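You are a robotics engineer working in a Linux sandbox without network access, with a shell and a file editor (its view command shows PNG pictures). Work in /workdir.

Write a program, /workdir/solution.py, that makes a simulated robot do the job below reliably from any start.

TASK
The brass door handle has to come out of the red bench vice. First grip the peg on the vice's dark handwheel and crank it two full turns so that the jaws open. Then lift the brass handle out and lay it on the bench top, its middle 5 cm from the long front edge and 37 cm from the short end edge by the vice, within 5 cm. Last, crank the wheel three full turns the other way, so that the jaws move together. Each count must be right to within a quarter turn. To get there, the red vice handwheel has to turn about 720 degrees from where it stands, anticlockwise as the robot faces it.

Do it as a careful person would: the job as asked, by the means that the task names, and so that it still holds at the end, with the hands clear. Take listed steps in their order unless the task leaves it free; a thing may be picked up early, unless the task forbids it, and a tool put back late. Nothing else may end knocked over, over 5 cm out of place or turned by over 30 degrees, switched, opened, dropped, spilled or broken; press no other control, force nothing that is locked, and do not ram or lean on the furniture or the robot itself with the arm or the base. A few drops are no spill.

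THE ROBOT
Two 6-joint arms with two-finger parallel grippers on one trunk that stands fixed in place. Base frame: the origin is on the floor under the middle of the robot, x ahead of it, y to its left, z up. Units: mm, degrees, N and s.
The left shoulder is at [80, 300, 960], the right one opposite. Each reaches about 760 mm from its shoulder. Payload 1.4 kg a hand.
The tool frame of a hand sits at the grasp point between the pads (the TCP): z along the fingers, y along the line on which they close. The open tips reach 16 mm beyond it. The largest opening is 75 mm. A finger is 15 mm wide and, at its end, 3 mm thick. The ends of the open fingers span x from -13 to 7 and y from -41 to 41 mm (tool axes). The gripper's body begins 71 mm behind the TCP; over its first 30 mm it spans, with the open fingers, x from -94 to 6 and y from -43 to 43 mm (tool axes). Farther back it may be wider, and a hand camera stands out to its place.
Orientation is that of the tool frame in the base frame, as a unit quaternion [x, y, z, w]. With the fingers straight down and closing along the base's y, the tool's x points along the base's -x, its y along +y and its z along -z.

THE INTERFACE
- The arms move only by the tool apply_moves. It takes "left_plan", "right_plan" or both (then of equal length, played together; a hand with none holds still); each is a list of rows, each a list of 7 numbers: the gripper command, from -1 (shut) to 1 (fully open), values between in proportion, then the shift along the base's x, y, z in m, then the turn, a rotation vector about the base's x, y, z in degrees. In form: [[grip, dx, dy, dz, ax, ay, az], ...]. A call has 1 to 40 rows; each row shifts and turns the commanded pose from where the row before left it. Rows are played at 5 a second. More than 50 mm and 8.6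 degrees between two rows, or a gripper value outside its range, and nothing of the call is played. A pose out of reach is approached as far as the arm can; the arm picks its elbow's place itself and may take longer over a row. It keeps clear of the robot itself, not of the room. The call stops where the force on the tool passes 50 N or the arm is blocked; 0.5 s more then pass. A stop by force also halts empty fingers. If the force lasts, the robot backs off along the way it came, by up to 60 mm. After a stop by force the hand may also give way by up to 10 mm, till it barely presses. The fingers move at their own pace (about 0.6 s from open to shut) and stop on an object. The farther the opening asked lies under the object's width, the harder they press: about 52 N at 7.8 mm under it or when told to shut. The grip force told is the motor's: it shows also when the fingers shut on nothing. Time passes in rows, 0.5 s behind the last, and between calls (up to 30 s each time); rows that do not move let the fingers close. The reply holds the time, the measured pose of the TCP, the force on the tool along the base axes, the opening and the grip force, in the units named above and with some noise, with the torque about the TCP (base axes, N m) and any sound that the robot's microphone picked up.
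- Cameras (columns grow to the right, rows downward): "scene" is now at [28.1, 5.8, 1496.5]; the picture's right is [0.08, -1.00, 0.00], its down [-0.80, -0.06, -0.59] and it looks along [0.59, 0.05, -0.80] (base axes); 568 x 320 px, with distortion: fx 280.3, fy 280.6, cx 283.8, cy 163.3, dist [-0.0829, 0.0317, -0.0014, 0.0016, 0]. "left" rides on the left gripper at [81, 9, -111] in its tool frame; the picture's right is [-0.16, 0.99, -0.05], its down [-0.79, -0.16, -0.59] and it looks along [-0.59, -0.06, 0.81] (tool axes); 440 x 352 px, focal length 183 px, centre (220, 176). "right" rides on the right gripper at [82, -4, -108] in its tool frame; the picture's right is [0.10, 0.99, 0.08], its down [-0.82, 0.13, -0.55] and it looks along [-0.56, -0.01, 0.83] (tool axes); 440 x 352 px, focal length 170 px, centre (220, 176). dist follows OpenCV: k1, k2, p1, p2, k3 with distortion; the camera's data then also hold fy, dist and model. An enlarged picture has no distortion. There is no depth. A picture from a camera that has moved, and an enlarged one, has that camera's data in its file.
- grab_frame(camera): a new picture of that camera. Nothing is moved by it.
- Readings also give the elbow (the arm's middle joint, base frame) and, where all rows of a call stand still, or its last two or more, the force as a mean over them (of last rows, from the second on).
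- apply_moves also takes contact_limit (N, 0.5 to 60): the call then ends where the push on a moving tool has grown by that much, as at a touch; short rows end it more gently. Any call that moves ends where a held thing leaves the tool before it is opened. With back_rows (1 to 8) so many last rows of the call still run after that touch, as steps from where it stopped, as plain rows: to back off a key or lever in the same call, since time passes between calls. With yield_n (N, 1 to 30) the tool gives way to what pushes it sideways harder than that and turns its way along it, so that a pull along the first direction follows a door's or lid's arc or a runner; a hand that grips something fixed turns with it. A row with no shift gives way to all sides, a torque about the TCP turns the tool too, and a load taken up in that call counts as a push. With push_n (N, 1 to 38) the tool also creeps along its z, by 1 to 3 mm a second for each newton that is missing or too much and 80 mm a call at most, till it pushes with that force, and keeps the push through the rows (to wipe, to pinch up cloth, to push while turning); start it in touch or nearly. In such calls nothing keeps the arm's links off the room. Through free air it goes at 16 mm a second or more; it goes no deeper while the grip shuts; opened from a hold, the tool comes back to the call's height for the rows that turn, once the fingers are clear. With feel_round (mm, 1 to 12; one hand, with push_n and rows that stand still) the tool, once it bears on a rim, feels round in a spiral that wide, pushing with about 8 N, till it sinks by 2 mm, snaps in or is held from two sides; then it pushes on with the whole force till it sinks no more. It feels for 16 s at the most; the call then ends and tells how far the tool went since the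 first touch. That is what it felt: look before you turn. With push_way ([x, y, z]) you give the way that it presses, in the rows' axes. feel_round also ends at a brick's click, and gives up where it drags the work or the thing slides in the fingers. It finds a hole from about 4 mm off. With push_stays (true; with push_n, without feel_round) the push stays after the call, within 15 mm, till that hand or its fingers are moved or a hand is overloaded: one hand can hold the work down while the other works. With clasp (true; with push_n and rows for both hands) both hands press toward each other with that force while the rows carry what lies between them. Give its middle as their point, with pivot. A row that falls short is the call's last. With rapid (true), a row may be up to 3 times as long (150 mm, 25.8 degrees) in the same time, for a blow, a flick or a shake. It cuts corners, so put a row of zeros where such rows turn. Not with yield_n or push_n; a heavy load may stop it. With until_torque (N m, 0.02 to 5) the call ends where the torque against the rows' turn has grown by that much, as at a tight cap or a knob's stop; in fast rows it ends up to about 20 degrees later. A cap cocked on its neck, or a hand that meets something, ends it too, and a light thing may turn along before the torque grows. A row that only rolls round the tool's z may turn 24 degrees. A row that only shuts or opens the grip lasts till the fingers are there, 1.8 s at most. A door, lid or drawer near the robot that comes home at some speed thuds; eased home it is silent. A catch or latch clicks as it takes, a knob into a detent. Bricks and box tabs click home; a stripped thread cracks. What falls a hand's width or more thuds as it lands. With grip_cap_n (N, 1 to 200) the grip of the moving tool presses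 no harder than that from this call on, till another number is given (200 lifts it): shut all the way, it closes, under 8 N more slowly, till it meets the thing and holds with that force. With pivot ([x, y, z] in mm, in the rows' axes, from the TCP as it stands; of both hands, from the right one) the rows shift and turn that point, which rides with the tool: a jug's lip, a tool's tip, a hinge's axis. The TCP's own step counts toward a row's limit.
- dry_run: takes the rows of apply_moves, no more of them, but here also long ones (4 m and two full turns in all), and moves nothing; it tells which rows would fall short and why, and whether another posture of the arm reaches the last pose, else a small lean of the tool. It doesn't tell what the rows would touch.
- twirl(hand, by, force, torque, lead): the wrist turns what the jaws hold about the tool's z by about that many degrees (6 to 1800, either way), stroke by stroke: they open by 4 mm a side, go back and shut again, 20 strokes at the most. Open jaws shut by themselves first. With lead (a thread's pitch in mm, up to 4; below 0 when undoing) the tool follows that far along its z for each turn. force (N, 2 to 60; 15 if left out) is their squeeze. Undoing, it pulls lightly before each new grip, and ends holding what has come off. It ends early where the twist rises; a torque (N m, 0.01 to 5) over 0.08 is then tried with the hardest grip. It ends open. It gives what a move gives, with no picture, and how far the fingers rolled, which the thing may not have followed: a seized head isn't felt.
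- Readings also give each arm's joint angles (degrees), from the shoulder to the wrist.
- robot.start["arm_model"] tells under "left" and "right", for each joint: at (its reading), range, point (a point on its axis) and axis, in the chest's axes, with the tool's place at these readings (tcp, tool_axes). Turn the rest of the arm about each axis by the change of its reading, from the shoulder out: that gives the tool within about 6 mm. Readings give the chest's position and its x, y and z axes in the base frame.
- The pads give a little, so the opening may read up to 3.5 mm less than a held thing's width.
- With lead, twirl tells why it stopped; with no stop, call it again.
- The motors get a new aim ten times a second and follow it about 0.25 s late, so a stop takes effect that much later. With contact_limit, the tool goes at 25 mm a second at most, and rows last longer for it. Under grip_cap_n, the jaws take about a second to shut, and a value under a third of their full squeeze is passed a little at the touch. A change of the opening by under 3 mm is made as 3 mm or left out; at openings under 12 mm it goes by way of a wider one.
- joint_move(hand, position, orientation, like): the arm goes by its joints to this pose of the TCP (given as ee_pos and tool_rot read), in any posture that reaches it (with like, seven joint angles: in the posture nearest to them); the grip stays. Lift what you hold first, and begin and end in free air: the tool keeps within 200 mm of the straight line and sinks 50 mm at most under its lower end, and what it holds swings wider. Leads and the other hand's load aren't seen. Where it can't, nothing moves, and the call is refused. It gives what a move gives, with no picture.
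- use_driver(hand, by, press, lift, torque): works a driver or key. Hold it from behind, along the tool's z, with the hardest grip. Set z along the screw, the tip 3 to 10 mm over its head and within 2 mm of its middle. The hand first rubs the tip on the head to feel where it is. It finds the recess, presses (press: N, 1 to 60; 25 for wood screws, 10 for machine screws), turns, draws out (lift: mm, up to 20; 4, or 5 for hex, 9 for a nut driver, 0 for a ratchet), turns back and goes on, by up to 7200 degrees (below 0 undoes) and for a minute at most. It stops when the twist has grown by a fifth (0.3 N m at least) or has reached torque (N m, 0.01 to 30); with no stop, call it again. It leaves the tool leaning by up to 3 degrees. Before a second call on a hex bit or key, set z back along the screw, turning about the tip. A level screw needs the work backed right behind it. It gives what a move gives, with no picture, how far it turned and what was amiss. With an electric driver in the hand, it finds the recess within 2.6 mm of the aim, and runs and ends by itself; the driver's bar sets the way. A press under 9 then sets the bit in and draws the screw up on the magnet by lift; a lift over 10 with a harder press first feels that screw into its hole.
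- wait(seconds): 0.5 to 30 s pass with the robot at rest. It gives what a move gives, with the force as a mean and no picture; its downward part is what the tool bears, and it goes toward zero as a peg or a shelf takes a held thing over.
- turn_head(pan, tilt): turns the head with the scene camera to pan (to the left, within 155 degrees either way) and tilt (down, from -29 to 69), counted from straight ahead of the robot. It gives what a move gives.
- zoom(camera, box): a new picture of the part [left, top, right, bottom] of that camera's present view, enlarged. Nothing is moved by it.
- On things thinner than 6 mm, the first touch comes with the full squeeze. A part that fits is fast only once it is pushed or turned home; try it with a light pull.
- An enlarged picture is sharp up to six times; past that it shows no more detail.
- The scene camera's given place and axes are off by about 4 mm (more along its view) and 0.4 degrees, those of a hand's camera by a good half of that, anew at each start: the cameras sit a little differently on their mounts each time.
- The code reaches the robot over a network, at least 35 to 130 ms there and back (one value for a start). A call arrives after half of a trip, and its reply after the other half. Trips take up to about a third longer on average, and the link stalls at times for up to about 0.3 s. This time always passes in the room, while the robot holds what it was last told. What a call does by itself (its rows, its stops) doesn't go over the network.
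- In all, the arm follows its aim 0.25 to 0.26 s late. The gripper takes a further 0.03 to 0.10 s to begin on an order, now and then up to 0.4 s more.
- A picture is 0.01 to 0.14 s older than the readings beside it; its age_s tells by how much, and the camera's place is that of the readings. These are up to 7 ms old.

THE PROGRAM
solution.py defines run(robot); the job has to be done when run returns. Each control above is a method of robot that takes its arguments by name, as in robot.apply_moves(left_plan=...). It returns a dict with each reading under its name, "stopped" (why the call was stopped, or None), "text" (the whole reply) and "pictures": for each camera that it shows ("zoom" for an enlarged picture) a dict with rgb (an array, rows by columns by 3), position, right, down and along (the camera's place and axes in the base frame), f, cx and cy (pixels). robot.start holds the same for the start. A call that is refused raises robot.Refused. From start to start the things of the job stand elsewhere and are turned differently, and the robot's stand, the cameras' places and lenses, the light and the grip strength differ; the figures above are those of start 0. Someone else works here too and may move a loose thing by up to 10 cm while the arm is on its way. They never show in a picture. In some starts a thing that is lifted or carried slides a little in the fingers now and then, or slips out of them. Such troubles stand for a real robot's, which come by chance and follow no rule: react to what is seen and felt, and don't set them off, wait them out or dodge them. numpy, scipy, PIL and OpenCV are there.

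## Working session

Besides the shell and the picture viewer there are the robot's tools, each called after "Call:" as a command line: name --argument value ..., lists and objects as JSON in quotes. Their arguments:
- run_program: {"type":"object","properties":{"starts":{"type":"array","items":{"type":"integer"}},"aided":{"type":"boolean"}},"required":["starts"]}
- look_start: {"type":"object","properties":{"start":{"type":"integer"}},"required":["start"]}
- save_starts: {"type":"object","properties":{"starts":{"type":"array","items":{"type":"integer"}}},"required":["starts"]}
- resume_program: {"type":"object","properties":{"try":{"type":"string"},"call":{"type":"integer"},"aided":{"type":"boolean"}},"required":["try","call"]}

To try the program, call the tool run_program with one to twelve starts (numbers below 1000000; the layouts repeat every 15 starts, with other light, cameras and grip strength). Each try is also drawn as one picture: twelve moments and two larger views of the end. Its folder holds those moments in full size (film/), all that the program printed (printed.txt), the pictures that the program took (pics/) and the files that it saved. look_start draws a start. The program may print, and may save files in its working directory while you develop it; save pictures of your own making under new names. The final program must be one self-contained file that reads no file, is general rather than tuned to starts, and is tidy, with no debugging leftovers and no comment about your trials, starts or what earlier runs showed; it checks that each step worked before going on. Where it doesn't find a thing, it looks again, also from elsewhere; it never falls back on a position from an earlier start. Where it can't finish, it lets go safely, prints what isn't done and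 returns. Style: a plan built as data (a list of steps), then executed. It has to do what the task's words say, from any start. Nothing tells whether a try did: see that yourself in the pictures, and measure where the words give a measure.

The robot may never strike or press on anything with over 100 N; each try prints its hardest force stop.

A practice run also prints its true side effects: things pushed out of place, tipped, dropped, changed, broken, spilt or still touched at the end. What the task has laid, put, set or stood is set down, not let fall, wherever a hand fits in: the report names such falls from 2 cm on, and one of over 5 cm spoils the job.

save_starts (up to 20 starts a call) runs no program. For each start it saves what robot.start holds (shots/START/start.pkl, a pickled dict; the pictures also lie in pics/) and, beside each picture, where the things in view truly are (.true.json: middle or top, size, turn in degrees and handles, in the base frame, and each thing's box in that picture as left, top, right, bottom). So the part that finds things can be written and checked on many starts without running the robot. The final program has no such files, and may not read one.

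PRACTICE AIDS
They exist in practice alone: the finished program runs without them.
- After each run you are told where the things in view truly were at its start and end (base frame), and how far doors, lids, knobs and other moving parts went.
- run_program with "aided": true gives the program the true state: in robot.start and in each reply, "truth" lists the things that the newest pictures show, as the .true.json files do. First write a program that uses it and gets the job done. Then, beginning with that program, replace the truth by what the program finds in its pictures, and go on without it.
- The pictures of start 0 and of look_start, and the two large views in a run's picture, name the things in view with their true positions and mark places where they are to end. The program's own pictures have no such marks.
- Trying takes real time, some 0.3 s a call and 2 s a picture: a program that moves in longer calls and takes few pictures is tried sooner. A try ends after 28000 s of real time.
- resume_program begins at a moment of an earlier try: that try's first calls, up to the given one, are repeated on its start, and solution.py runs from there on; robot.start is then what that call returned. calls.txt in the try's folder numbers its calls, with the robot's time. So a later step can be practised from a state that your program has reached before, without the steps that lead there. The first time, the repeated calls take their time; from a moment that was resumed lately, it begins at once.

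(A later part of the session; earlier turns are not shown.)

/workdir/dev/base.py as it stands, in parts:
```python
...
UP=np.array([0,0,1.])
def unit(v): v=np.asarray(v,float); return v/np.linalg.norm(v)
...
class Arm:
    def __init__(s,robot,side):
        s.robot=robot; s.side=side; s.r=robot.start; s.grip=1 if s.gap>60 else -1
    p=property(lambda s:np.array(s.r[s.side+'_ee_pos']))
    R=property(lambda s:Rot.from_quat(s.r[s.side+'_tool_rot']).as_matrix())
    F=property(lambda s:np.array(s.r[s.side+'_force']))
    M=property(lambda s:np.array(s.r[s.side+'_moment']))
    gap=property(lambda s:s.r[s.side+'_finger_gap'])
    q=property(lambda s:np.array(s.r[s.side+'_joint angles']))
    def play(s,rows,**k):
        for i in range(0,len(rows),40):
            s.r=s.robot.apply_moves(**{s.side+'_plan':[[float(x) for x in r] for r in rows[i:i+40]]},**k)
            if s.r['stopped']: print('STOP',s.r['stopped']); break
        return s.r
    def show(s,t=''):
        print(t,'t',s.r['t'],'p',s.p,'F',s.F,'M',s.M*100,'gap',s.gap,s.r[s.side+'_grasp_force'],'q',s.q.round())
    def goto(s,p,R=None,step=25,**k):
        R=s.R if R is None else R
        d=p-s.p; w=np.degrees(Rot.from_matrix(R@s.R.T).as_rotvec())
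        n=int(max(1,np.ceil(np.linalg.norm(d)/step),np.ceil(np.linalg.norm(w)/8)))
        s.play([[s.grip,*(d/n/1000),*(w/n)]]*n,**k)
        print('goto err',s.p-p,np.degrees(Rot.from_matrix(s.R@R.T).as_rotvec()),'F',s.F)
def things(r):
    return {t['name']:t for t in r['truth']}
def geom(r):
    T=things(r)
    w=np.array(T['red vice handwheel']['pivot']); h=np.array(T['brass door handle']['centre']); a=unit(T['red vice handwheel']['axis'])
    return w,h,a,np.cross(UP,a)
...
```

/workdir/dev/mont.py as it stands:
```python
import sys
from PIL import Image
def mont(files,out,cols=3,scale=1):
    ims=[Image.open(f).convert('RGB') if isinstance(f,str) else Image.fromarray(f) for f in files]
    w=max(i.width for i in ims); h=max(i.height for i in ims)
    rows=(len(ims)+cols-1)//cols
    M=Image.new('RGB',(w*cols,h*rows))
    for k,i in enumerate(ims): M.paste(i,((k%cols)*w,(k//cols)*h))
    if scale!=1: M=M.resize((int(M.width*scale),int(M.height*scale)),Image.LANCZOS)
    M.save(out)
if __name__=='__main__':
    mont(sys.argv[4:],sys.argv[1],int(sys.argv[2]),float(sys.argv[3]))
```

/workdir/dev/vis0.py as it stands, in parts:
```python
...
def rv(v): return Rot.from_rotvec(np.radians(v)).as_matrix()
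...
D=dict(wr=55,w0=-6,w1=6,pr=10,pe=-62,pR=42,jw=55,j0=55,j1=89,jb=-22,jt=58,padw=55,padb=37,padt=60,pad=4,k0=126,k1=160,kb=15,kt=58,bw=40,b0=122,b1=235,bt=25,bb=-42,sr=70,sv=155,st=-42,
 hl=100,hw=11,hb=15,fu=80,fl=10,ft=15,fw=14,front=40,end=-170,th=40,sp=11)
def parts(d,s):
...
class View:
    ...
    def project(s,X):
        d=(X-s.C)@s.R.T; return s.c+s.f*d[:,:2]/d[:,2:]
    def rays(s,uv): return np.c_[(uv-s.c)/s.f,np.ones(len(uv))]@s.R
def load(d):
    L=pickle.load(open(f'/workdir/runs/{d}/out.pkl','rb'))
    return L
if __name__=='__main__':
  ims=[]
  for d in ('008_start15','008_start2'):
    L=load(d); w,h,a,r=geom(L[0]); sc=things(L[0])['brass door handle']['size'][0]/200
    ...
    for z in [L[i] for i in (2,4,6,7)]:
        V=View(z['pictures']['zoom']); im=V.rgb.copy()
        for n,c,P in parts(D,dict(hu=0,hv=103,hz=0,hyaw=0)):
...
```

View /tmp/a.png

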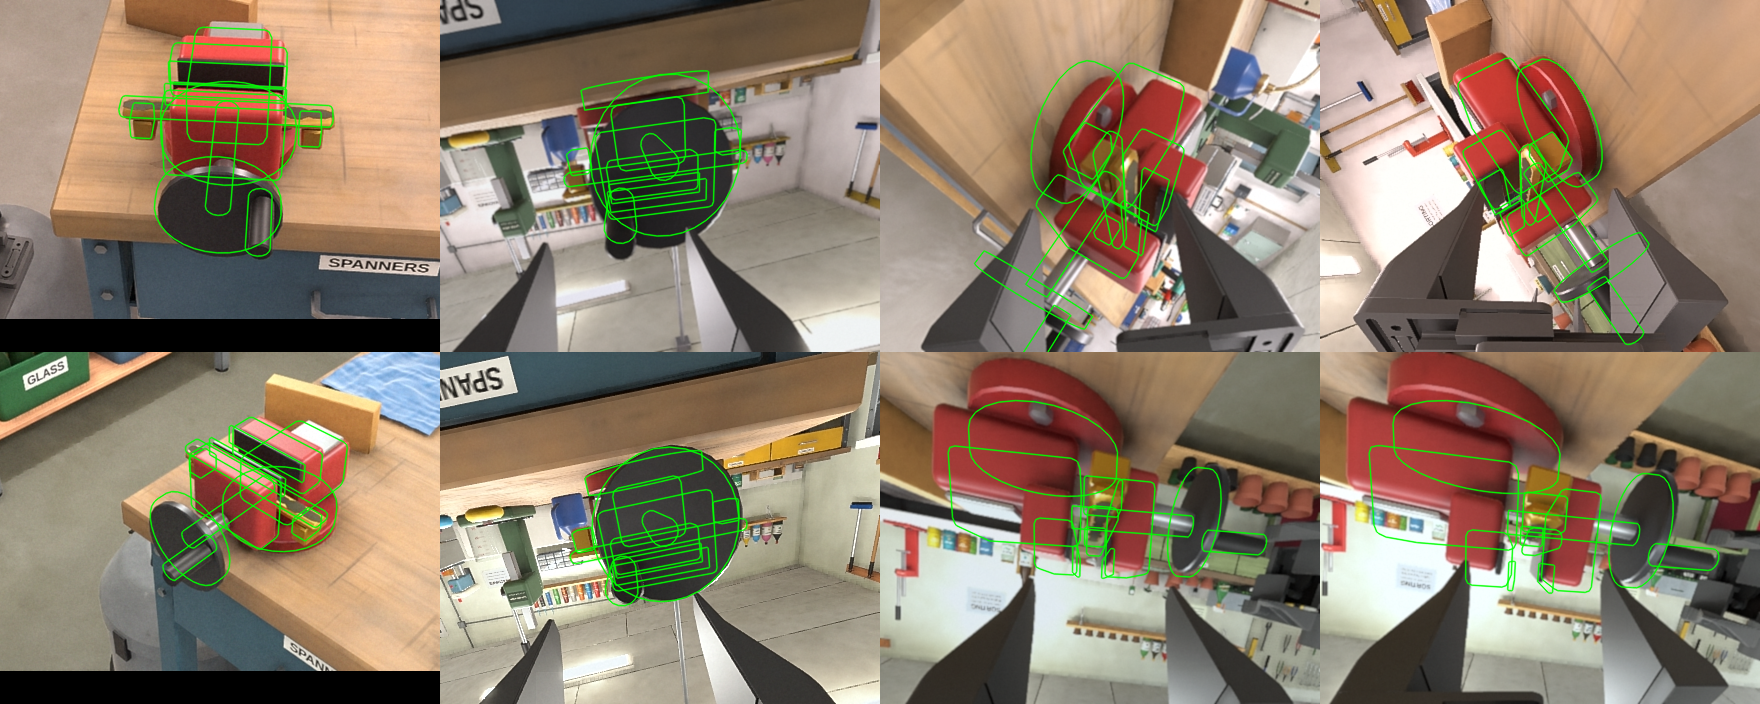

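```bash
cd /workdir/dev; cat > vis1.py <<'E'
from vis0 import *
import copy
def ramp(x,a,b): return np.clip((x-a)/(b-a),0,1)
def classes(V):
    l,red,yel=V.feat.transpose(2,0,1)
    V.cls=dict(red=ramp(red,.10,.2), dark=ramp(l,np.log(330),np.log(240))*ramp(np.hypot(red,yel),.12,.06), brass=ramp(yel,.12,.2)*ramp(red,.14,.07))
def moved(V,e,pivot):
    W=copy.copy(V); Q=rv(e[:3]); W.C=pivot+Q@(V.C-pivot)+e[3:]; W.R=V.R@Q.T; return W
def planes(P): return np.unique(ConvexHull(P).equations.round(5),axis=0)
def hits(eqs,C,d):
    out=[]
    for e in eqs:
        den=d@e[:,:3].T; t=-(e[:,:3]@C+e[:,3])/np.where(abs(den)<1e-9,1e-9,den)
        t0=np.where(den<0,t,0).max(1); t1=np.where(den>=0,t,np.inf).min(1)
        out.append(np.where(t0<t1,t0,np.inf))
    return np.array(out)
def samples(V,W,cols,step=4):
    eqs=[planes(P) for P in W]; rows=[];off=0
    for k,P in enumerate(W):
        q=V.project(P); idx=cv2.convexHull(q.astype(np.float32),returnPoints=False)[:,0]; nxt=np.roll(idx,-1)
        seg=q[nxt]-q[idx]; ln=np.linalg.norm(seg,axis=1)+1e-9; cum=np.r_[0,np.cumsum(ln)]
        s=np.arange(0,cum[-1],step); j=np.searchsorted(cum,s,'right')-1; t=(s-cum[j])/ln[j]
        n=np.c_[seg[j,1],-seg[j,0]]/ln[j,None]; uv=q[idx[j]]+t[:,None]*seg[j]
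        if cols[k]!='other': rows.append(np.c_[np.full(len(s),k),idx[j]+off,nxt[j]+off,t,uv,n])
        off+=len(P)
    S=np.vstack(rows); H,Wd=V.rgb.shape[:2]
    S=S[(S[:,4]>4)&(S[:,4]<Wd-5)&(S[:,5]>4)&(S[:,5]<H-5)]
    k=S[:,0].astype(int); ar=np.arange(len(S))
    hi=hits(eqs,V.C,V.rays(S[:,4:6]-1.5*S[:,6:8])); ho=hits(eqs,V.C,V.rays(S[:,4:6]+1.5*S[:,6:8]))
    cols=np.array(cols); behind=np.where(np.isfinite(ho.min(0)),cols[ho.argmin(0)],'')
    ok=(hi.argmin(0)==k)&(ho.min(0)>hi[k,ar]-2)&((behind!=cols[k])|(k==1))
    return S[ok],(behind==cols[k])[ok]
def match(V,S,same,cols,rng):
    t=np.arange(-rng-3,rng+4); uv=S[:,None,4:6]+t[None,:,None]*S[:,None,6:8]; tg=np.c_[-S[:,7],S[:,6]][:,None]
    get=lambda im: sum(cv2.remap(im,(uv+o*tg).astype(np.float32),None,cv2.INTER_LINEAR,borderMode=cv2.BORDER_REPLICATE) for o in (-1.5,0,1.5))/3
    F=get(V.feat)*[1,2.5,2.5]; own=np.zeros(uv.shape[:2]); c=np.array(cols)[S[:,0].astype(int)]
    for n,m in V.cls.items(): own[c==n]=get(m.astype(np.float32))[c==n]
    g=np.linalg.norm(F[:,4:-2]-F[:,2:-4],axis=2)
    ins=np.maximum(own[:,:-6],own[:,1:-5]); out=np.minimum(own[:,6:],own[:,5:-1])*~same[:,None]
    sc=g/(g+.15)*(.1+ins)*(1.15-out)*np.exp(-.5*(t[3:-3]/rng)**2)
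    sc[:,1:-1]*=(g[:,1:-1]>=g[:,2:])&(g[:,1:-1]>=g[:,:-2]); sc[:,[0,-1]]=0
    j=sc.argmax(1).clip(1,2*rng-1); ar=np.arange(len(S)); a,b,c=g[ar,j-1],g[ar,j],g[ar,j+1]
    d=j-rng+np.clip((a-c)/np.minimum(2*(a-2*b+c),-1e-6),-.5,.5)
    return S[:,4:6]+d[:,None]*S[:,6:8],sc[ar,j]
def render(V,W,cols):
    H,Wd=V.rgb.shape[:2]; im=np.zeros((H,Wd),np.uint8); code=dict(red=1,dark=2,brass=3,other=4)
    for k in np.argsort([-np.linalg.norm(P.mean(0)-V.C) for P in W]):
        cv2.fillConvexPoly(im,cv2.convexHull(V.project(W[k]).round().astype(np.int32)),code[cols[k]])
    return im
def coarse(V,W,cols,rng=60):
    im=render(V,W,cols); sc=0
    for c,n in ((1,'red'),(2,'dark')):
        m=(im==c).astype(np.float32); T=m-cv2.GaussianBlur(m,(0,0),8)
        sc=sc+cv2.matchTemplate(cv2.copyMakeBorder(V.cls[n].astype(np.float32),rng,rng,rng,rng,cv2.BORDER_REPLICATE),T,cv2.TM_CCORR)
    return np.array(cv2.minMaxLoc(sc)[3])-rng
if __name__=='__main__':
    sets=[];views=[]
    for d in ('008_start15','008_start2','008_start25','008_start12'):
        L=load(d); w,h,a,r=geom(L[0]); sc=things(L[0])['main bench']['size'][0]/2180
        st=dict(w=w,B=np.array([r,-a,UP]),sc=sc,h=dict(hu=0,hv=103,hz=0,hyaw=0)); sets.append(st)
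        for z in L[2:]:
            V=View(z['pictures']['zoom']); classes(V); V.set=len(sets)-1; V.hand='read' in z; V.e=np.zeros(6); V.z=z
            V.pivot=np.array(z['read'][z['side']+'_ee_pos']) if V.hand else V.C
            views.append(V)
    cols=[c for _,c,_ in parts(D,sets[0]['h'])]
    world=lambda d,st,h:[st['w']+st['sc']*P@st['B'] for _,_,P in parts(d,h)]
    for V in views:
        st=sets[V.set]; W=world(D,st,st['h']); sh=coarse(V,W,cols)
        u=V.project(W[3].mean(0)[None]); a,b=unit(V.rays(u+sh)[0]),unit(V.rays(u)[0])
        V.e[:3]=np.degrees(np.cross(a,b)); V.e[3:]=(V.C-V.pivot)-rv(V.e[:3])@(V.C-V.pivot)
    keys=[k for k in D if k not in('front','end','th','sp','bb')]; D0=dict(D); hk=list(sets[0]['h'])
    for it,rng in enumerate((14,10,8,8,6,6,5,4,3,3)):
        for V in views:
            st=sets[V.set]; U=moved(V,V.e,V.pivot); V.S,same=samples(U,world(D,st,st['h']),cols); V.tg,V.w=match(U,V.S,same,cols,rng)
        nk=len(keys); ns=4*len(sets)
        def res(x,only=None):
            d=dict(D,**dict(zip(keys,x[:nk]))); hs=x[nk:nk+ns].reshape(-1,4); es=x[nk+ns:].reshape(-1,6)
            Ws=[np.vstack(world(d,st,dict(zip(hk,h)))) for st,h in zip(sets,hs)]; o=[]
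            for V,e in zip(views,es):
                P=Ws[V.set]; S=V.S; X=P[S[:,1].astype(int)]*(1-S[:,3:4])+P[S[:,2].astype(int)]*S[:,3:4]
                V.d=((moved(V,e,V.pivot).project(X)-V.tg)*S[:,6:8]).sum(1); o.append(V.d)
            pri=[(x[:nk]-[D0[k] for k in keys])/(.05 if it<2 else 3),((hs-[0,103,0,0])/[2,1,.2,1]).ravel()]+[e/(np.repeat([4,8],3) if V.hand else np.repeat([.3,2],3)) for V,e in zip(views,es)]
            return np.concatenate(o),np.concatenate(pri)
        x=np.r_[[D[k] for k in keys],np.ravel([list(s['h'].values()) for s in sets]),np.ravel([V.e for V in views])].astype(float)
        d0,p0=res(x); r0=np.r_[d0,p0]; J=np.array([(np.concatenate(res(x+np.eye(len(x))[i]*.01))-r0)/.01 for i in range(len(x))]).T
        w0=np.concatenate([V.w for V in views]); dx=np.zeros(len(x))
        for k in range(8):
            d=(r0+J@dx)[:len(d0)]; w=np.r_[w0/(1+(d/(rng/4))**2),np.ones(len(p0))]
            dx=-np.linalg.solve(J.T@(J*w[:,None]),J.T@(w*r0))
        x+=dx; d,_=res(x); print(rng,np.median(abs(d)),np.mean(abs(d)<1))
        D.update(zip(keys,x[:nk]))
        for s,h in zip(sets,x[nk:nk+ns].reshape(-1,4)): s['h']=dict(zip(hk,h))
        for V,e in zip(views,x[nk+ns:].reshape(-1,6)): V.e=e
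    print({k:round(float(v),1) for k,v in D.items()}); print([np.array(list(s['h'].values())) for s in sets])
    ims=[]
    for V in views:
        print(V.set,V.z.get('side'),V.e,round(np.mean(abs(V.d)<1),2),np.array(V.z['read'][V.z['side']+'_joint angles']).round() if V.hand else '')
        im=V.rgb.copy()
        for s,d,w in zip(V.S,V.d,V.w): cv2.circle(im,(int(s[4]+.5),int(s[5]+.5)),1,(0,255,0) if abs(d)<1 and w>.05 else (0,128,255),-1)
        ims.append(im[:,-440-(im.shape[1]-440)//2:][:,:440])
    mont([ims[i] for i in (0,1,4,5,6,9,10,11)],'/tmp/a.png',4)
E
time python3 vis1.py
```

```text
14 1.708918212740667 0.36257833482542523
10 1.3542101718489477 0.4257882212968471
8 0.7313435653350354 0.5828962703962703
8 0.6333035756257916 0.623812351543943
6 0.5621020563450191 0.6571554640388292
6 0.546265215685011 0.6640532544378698
5 0.5060978604601909 0.693728018757327
4 0.4434780350525923 0.7248927673421092
3 0.4263956875384754 0.7435972486462754
3 0.4019997682697919 0.7520685579196218
{'wr': 53.9, 'w0': -9.4, 'w1': -1.2, 'pr': 9.4, 'pe': -63.9, 'pR': 41.9, 'jw': 49.3, 'j0': 55.3, 'j1': 89.2, 'jb': -19.9, 'jt': 64.3, 'padw': 49.0, 'padb': 39.2, 'padt': 62.6, 'pad': 4.6, 'k0': 128.4, 'k1': 167.6, 'kb': 18.1, 'kt': 63.0, 'bw': 32.1, 'b0': 130.9, 'b1': 248.6, 'bt': 20.4, 'bb': -42.0, 'sr': 68.5, 'sv': 158.4, 'st': -43.4, 'hl': 98.8, 'hw': 11.7, 'hb': 15.2, 'fu': 79.9, 'fl': 9.5, 'ft': 13.9, 'fw': 13.8, 'front': 40.0, 'end': -170.0, 'th': 40.0, 'sp': 11.0}
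[array([ -0.2, 102.5,  -0.2,  -0.1]), array([  0.2, 101.8,  -0.1,  -0.3]), array([  0.2, 103.3,   0. ,  -0. ]), array([ -0.2, 101.6,  -0.1,  -1.2])]
0 None [ 0.1 -0.1  0.1  0.5  0.5 -1.1] 0.77 
0 left [ 0.9  1.   2.2 -0.6  4.1 -4.3] 0.85 [ 54.  37.   0. 114. -63. 157. -90.]
0 left [ 1.8  1.7  1.9 -0.5  0.3 -8.6] 0.83 [ 48.  17.   0. 126. -37. 140.  10.]
0 left [ 1.4  2.   1.2  4.6 -4.1 -8.4] 0.73 [ 40.  23.   0. 144. -77. 124.  90.]
0 left [  1.5   2.5   1.9   1.5   2.5 -10.1] 0.76 [  8.  19.   0. 103.   1.  69. -82.]
0 right [-1.4 -0.3  1.3 -0.9 -1.6  2.4] 0.72 [ 22.  35.   0.  83.   2.  65. -78.]
1 None [ 0.2 -0.2 -0.1  2.6 -0.1  1.6] 0.71 
1 left [-2.   1.   1.  -2.3 -1.8 -0.5] 0.83 [ 28.  33.   0. 125. -67.  81. -90.]
1 left [-0.5  0.5  1.6 -2.5 -4.4  1.7] 0.85 [ 20.  25.   0. 113. -37.  64.  -6.]
1 left [-0.5  1.5  1.1  0.6 -3.9  5.4] 0.8 [ 11.  44.   0. 106. -59.  45.  90.]
1 right [-3.5 -7.6  1.7 -4.6  6.  12.7] 0.52 [  5.  31.   0.  72.  24.  57. -22.]
1 right [-4.7 -3.8  2.1 -0.4  7.4 21.8] 0.55 [  6.  36.   0.  72.  16.  58. -21.]
2 None [-0.4  0.  -0.4 -0.8 -2.5  0.9] 0.79 
2 left [ 0.1  0.  -0.1  3.4  7.2 -6.5] 0.9 [ 52.  33.   0. 120. -64. 148. -90.]
2 left [ 1.   1.1 -0.3  0.3 -4.2 -7.2] 0.88 [ 45.  14.   0. 127. -38. 131.   7.]
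2 left [ 0.3  1.1 -0.6  0.7 -3.8  3.2] 0.75 [ 35.  21.   0. 144. -75. 112.  90.]
2 left [ 0.2  1.6  0.1 -1.2  1.7 -9.3] 0.78 [  7.  26.   0.  89.  10.  63. -86.]
2 right [-0.8 -3.   0.8 -5.7  3.4 12.1] 0.7 [ 22.  32.   0.  86.   1.  71. -74.]
3 None [-0.   0.  -0.1  0.  -0.3  1.1] 0.73 
3 left [  2.3   1.3  -2.5   3.4   3.7 -10.8] 0.8 [ 38.  35.   0. 122. -66.  86. -90.]
3 left [ 1.9  1.6 -3.  -2.7  6.5 -9.1] 0.85 [ 29.  27.   0. 112. -39.  68.  -4.]
3 left [ 1.8  1.  -2.7 -4.5  9.8 -5.4] 0.7 [ 20.  44.   0. 105. -59.  49.  90.]
3 right [-1.4  0.5  1.5  2.  -0.1 -4.7] 0.8 [ -4.  17.   0.  92.  18.  55. -24.]
3 right [-1.6  0.8  1.3  2.8 -2.5 -4. ] 0.79 [ -2.  22.   0.  96.   9.  55. -24.]
real	0m13.464s
user	0m14.650s
sys	0m0.320s
```

View /tmp/a.png

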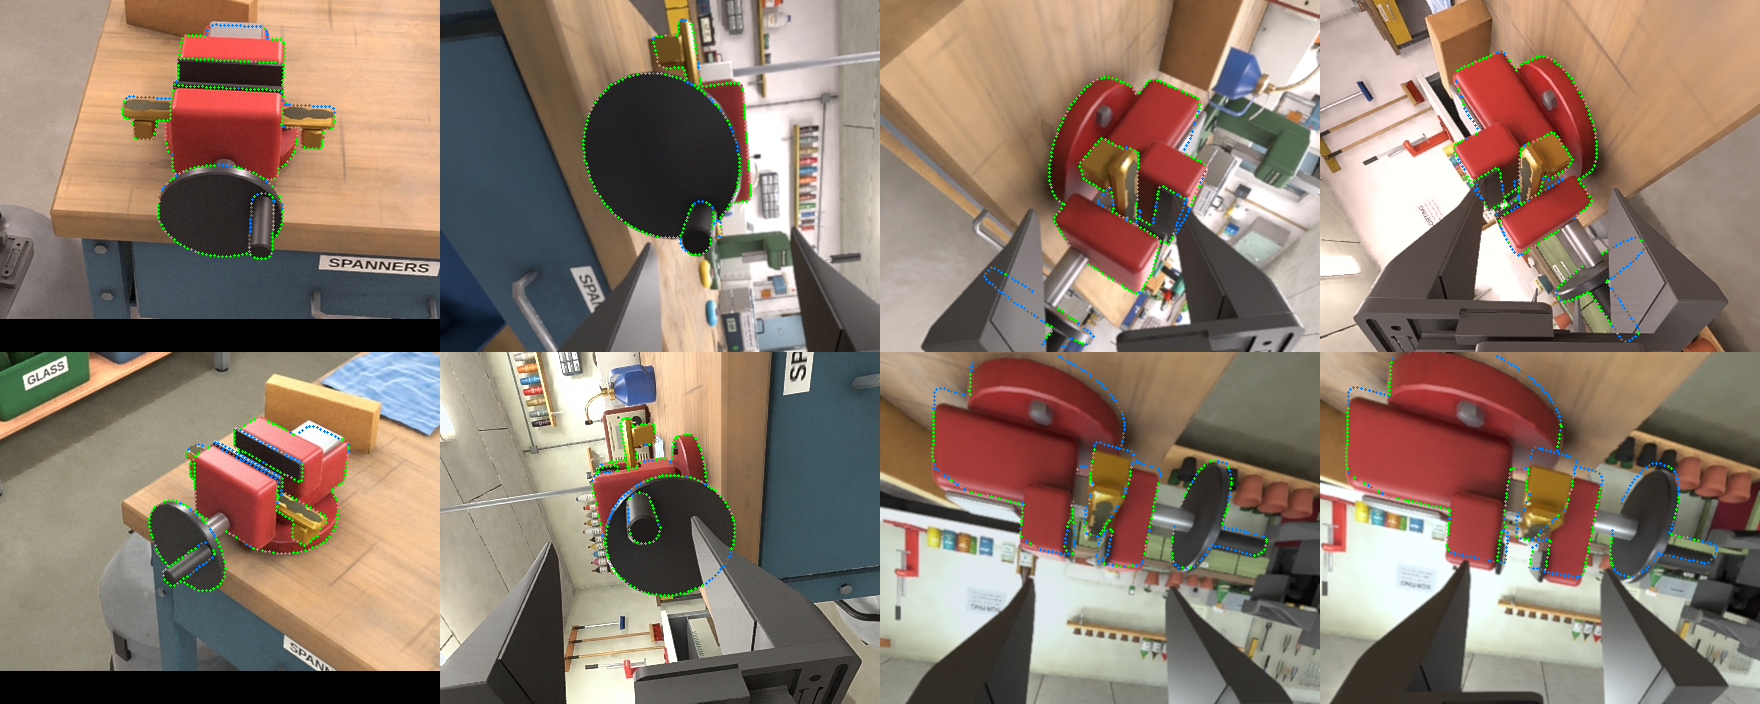

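```bash
cd /workdir/dev; python3 - <<'E'
s=open('vis1.py').read()
s=s.replace("return np.array(cv2.minMaxLoc(sc)[3])-rng","return np.array(cv2.minMaxLoc(sc)[3])-rng,sc.max()/np.sqrt(nn)")
s=s.replace("im=render(V,W,cols); sc=0","im=render(V,W,cols); sc=0; nn=0")
s=s.replace("T=m-cv2.GaussianBlur(m,(0,0),8)","T=m-cv2.GaussianBlur(m,(0,0),8); nn+=(T*T).sum()")
old=s[s.index("        st=sets[V.set]; W=world(D,st,st['h']); sh=coarse"):s.index("    keys=[k for")]
new='''        st=sets[V.set]; W=world(D,st,st['h']); c=W[3].mean(0); best=None
        for k in ((-.12,-.08,-.04,0,.04,.08,.12) if V.hand else (0,)):
            U=copy.copy(V); U.C=V.C+k*(V.C-c); sh,q=coarse(U,W,cols)
            if best is None or q>best[0]: best=q,sh,U,k
        q,sh,U,k=best; print(k,end=' ')
        u=V.project(c[None]); a,b=unit(V.rays(u+sh)[0]),unit(V.rays(u)[0])
        V.e[:3]=np.degrees(np.cross(a,b)); V.e[3:]=(U.C-V.pivot)-rv(V.e[:3])@(V.C-V.pivot)
'''
s=s.replace(old,new)
s=s.replace("    sets=[];views=[]","    sets=[];views=[]; D.update({'wr': 53.9, 'w0': -9.4, 'w1': -1.2, 'pr': 9.4, 'pe': -63.9, 'pR': 41.9, 'jw': 49.3, 'j0': 55.3, 'j1': 89.2, 'jb': -19.9, 'jt': 64.3, 'padw': 49.0, 'padb': 39.2, 'padt': 62.6, 'pad': 4.6, 'k0': 128.4, 'k1': 167.6, 'kb': 18.1, 'kt': 63.0, 'bw': 32.1, 'b0': 130.9, 'b1': 248.6, 'bt': 20.4, 'bb': -42.0, 'sr': 68.5, 'sv': 158.4, 'st': -43.4})")
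s=s.replace("(14,10,8,8,6,6,5,4,3,3)","(14,14,10,8,8,6,6,5,4,4,3,3)")
s=s.replace("        print(V.set,V.z.get('side')","        if V.z.get('side')=='right': print(V.set,V.z.get('side')")
s=s.replace("(0,1,4,5,6,9,10,11)","(10,11,22,23)")
open('vis1.py','w').write(s)
E
python3 vis1.py | tail -10
```

```text
3 0.3655674567260536 0.7895123384253819
3 0.3422337296000237 0.7876459287719817
{'wr': 53.9, 'w0': -9.0, 'w1': -0.6, 'pr': 9.3, 'pe': -63.5, 'pR': 41.9, 'jw': 49.3, 'j0': 55.8, 'j1': 89.4, 'jb': -19.9, 'jt': 64.2, 'padw': 49.0, 'padb': 39.6, 'padt': 63.0, 'pad': 4.6, 'k0': 128.9, 'k1': 168.3, 'kb': 16.2, 'kt': 63.2, 'bw': 30.8, 'b0': 132.1, 'b1': 250.8, 'bt': 16.9, 'bb': -42.0, 'sr': 68.6, 'sv': 159.3, 'st': -43.3, 'hl': 98.8, 'hw': 11.6, 'hb': 15.2, 'fu': 79.9, 'fl': 9.5, 'ft': 15.5, 'fw': 13.9, 'front': 40.0, 'end': -170.0, 'th': 40.0, 'sp': 11.0}
[array([ -0.2, 103.1,  -0.1,  -0.2]), array([  0.2, 102.2,  -0. ,  -0.4]), array([  0.2, 103.7,   0. ,   0. ]), array([ -0.1, 102. ,  -0.1,  -1.2])]
0 right [-1.3 -0.4  1.2 -0.7 -2.1  2.3] 0.74 [ 22.  35.   0.  83.   2.  65. -78.]
1 right [-3.6 -5.6  1.4 -2.2  5.8 11.5] 0.78 [  5.  31.   0.  72.  24.  57. -22.]
1 right [-3.6 -5.6  1.4 -2.4  6.5 12.1] 0.82 [  6.  36.   0.  72.  16.  58. -21.]
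2 right [-0.7 -3.2  0.7 -5.7  2.8 12.1] 0.73 [ 22.  32.   0.  86.   1.  71. -74.]
3 right [-1.2  0.1  1.3  0.9 -1.  -5.1] 0.8 [ -4.  17.   0.  92.  18.  55. -24.]
3 right [-1.8  0.9  1.2  2.8 -3.  -3.7] 0.82 [ -2.  22.   0.  96.   9.  55. -24.]
```

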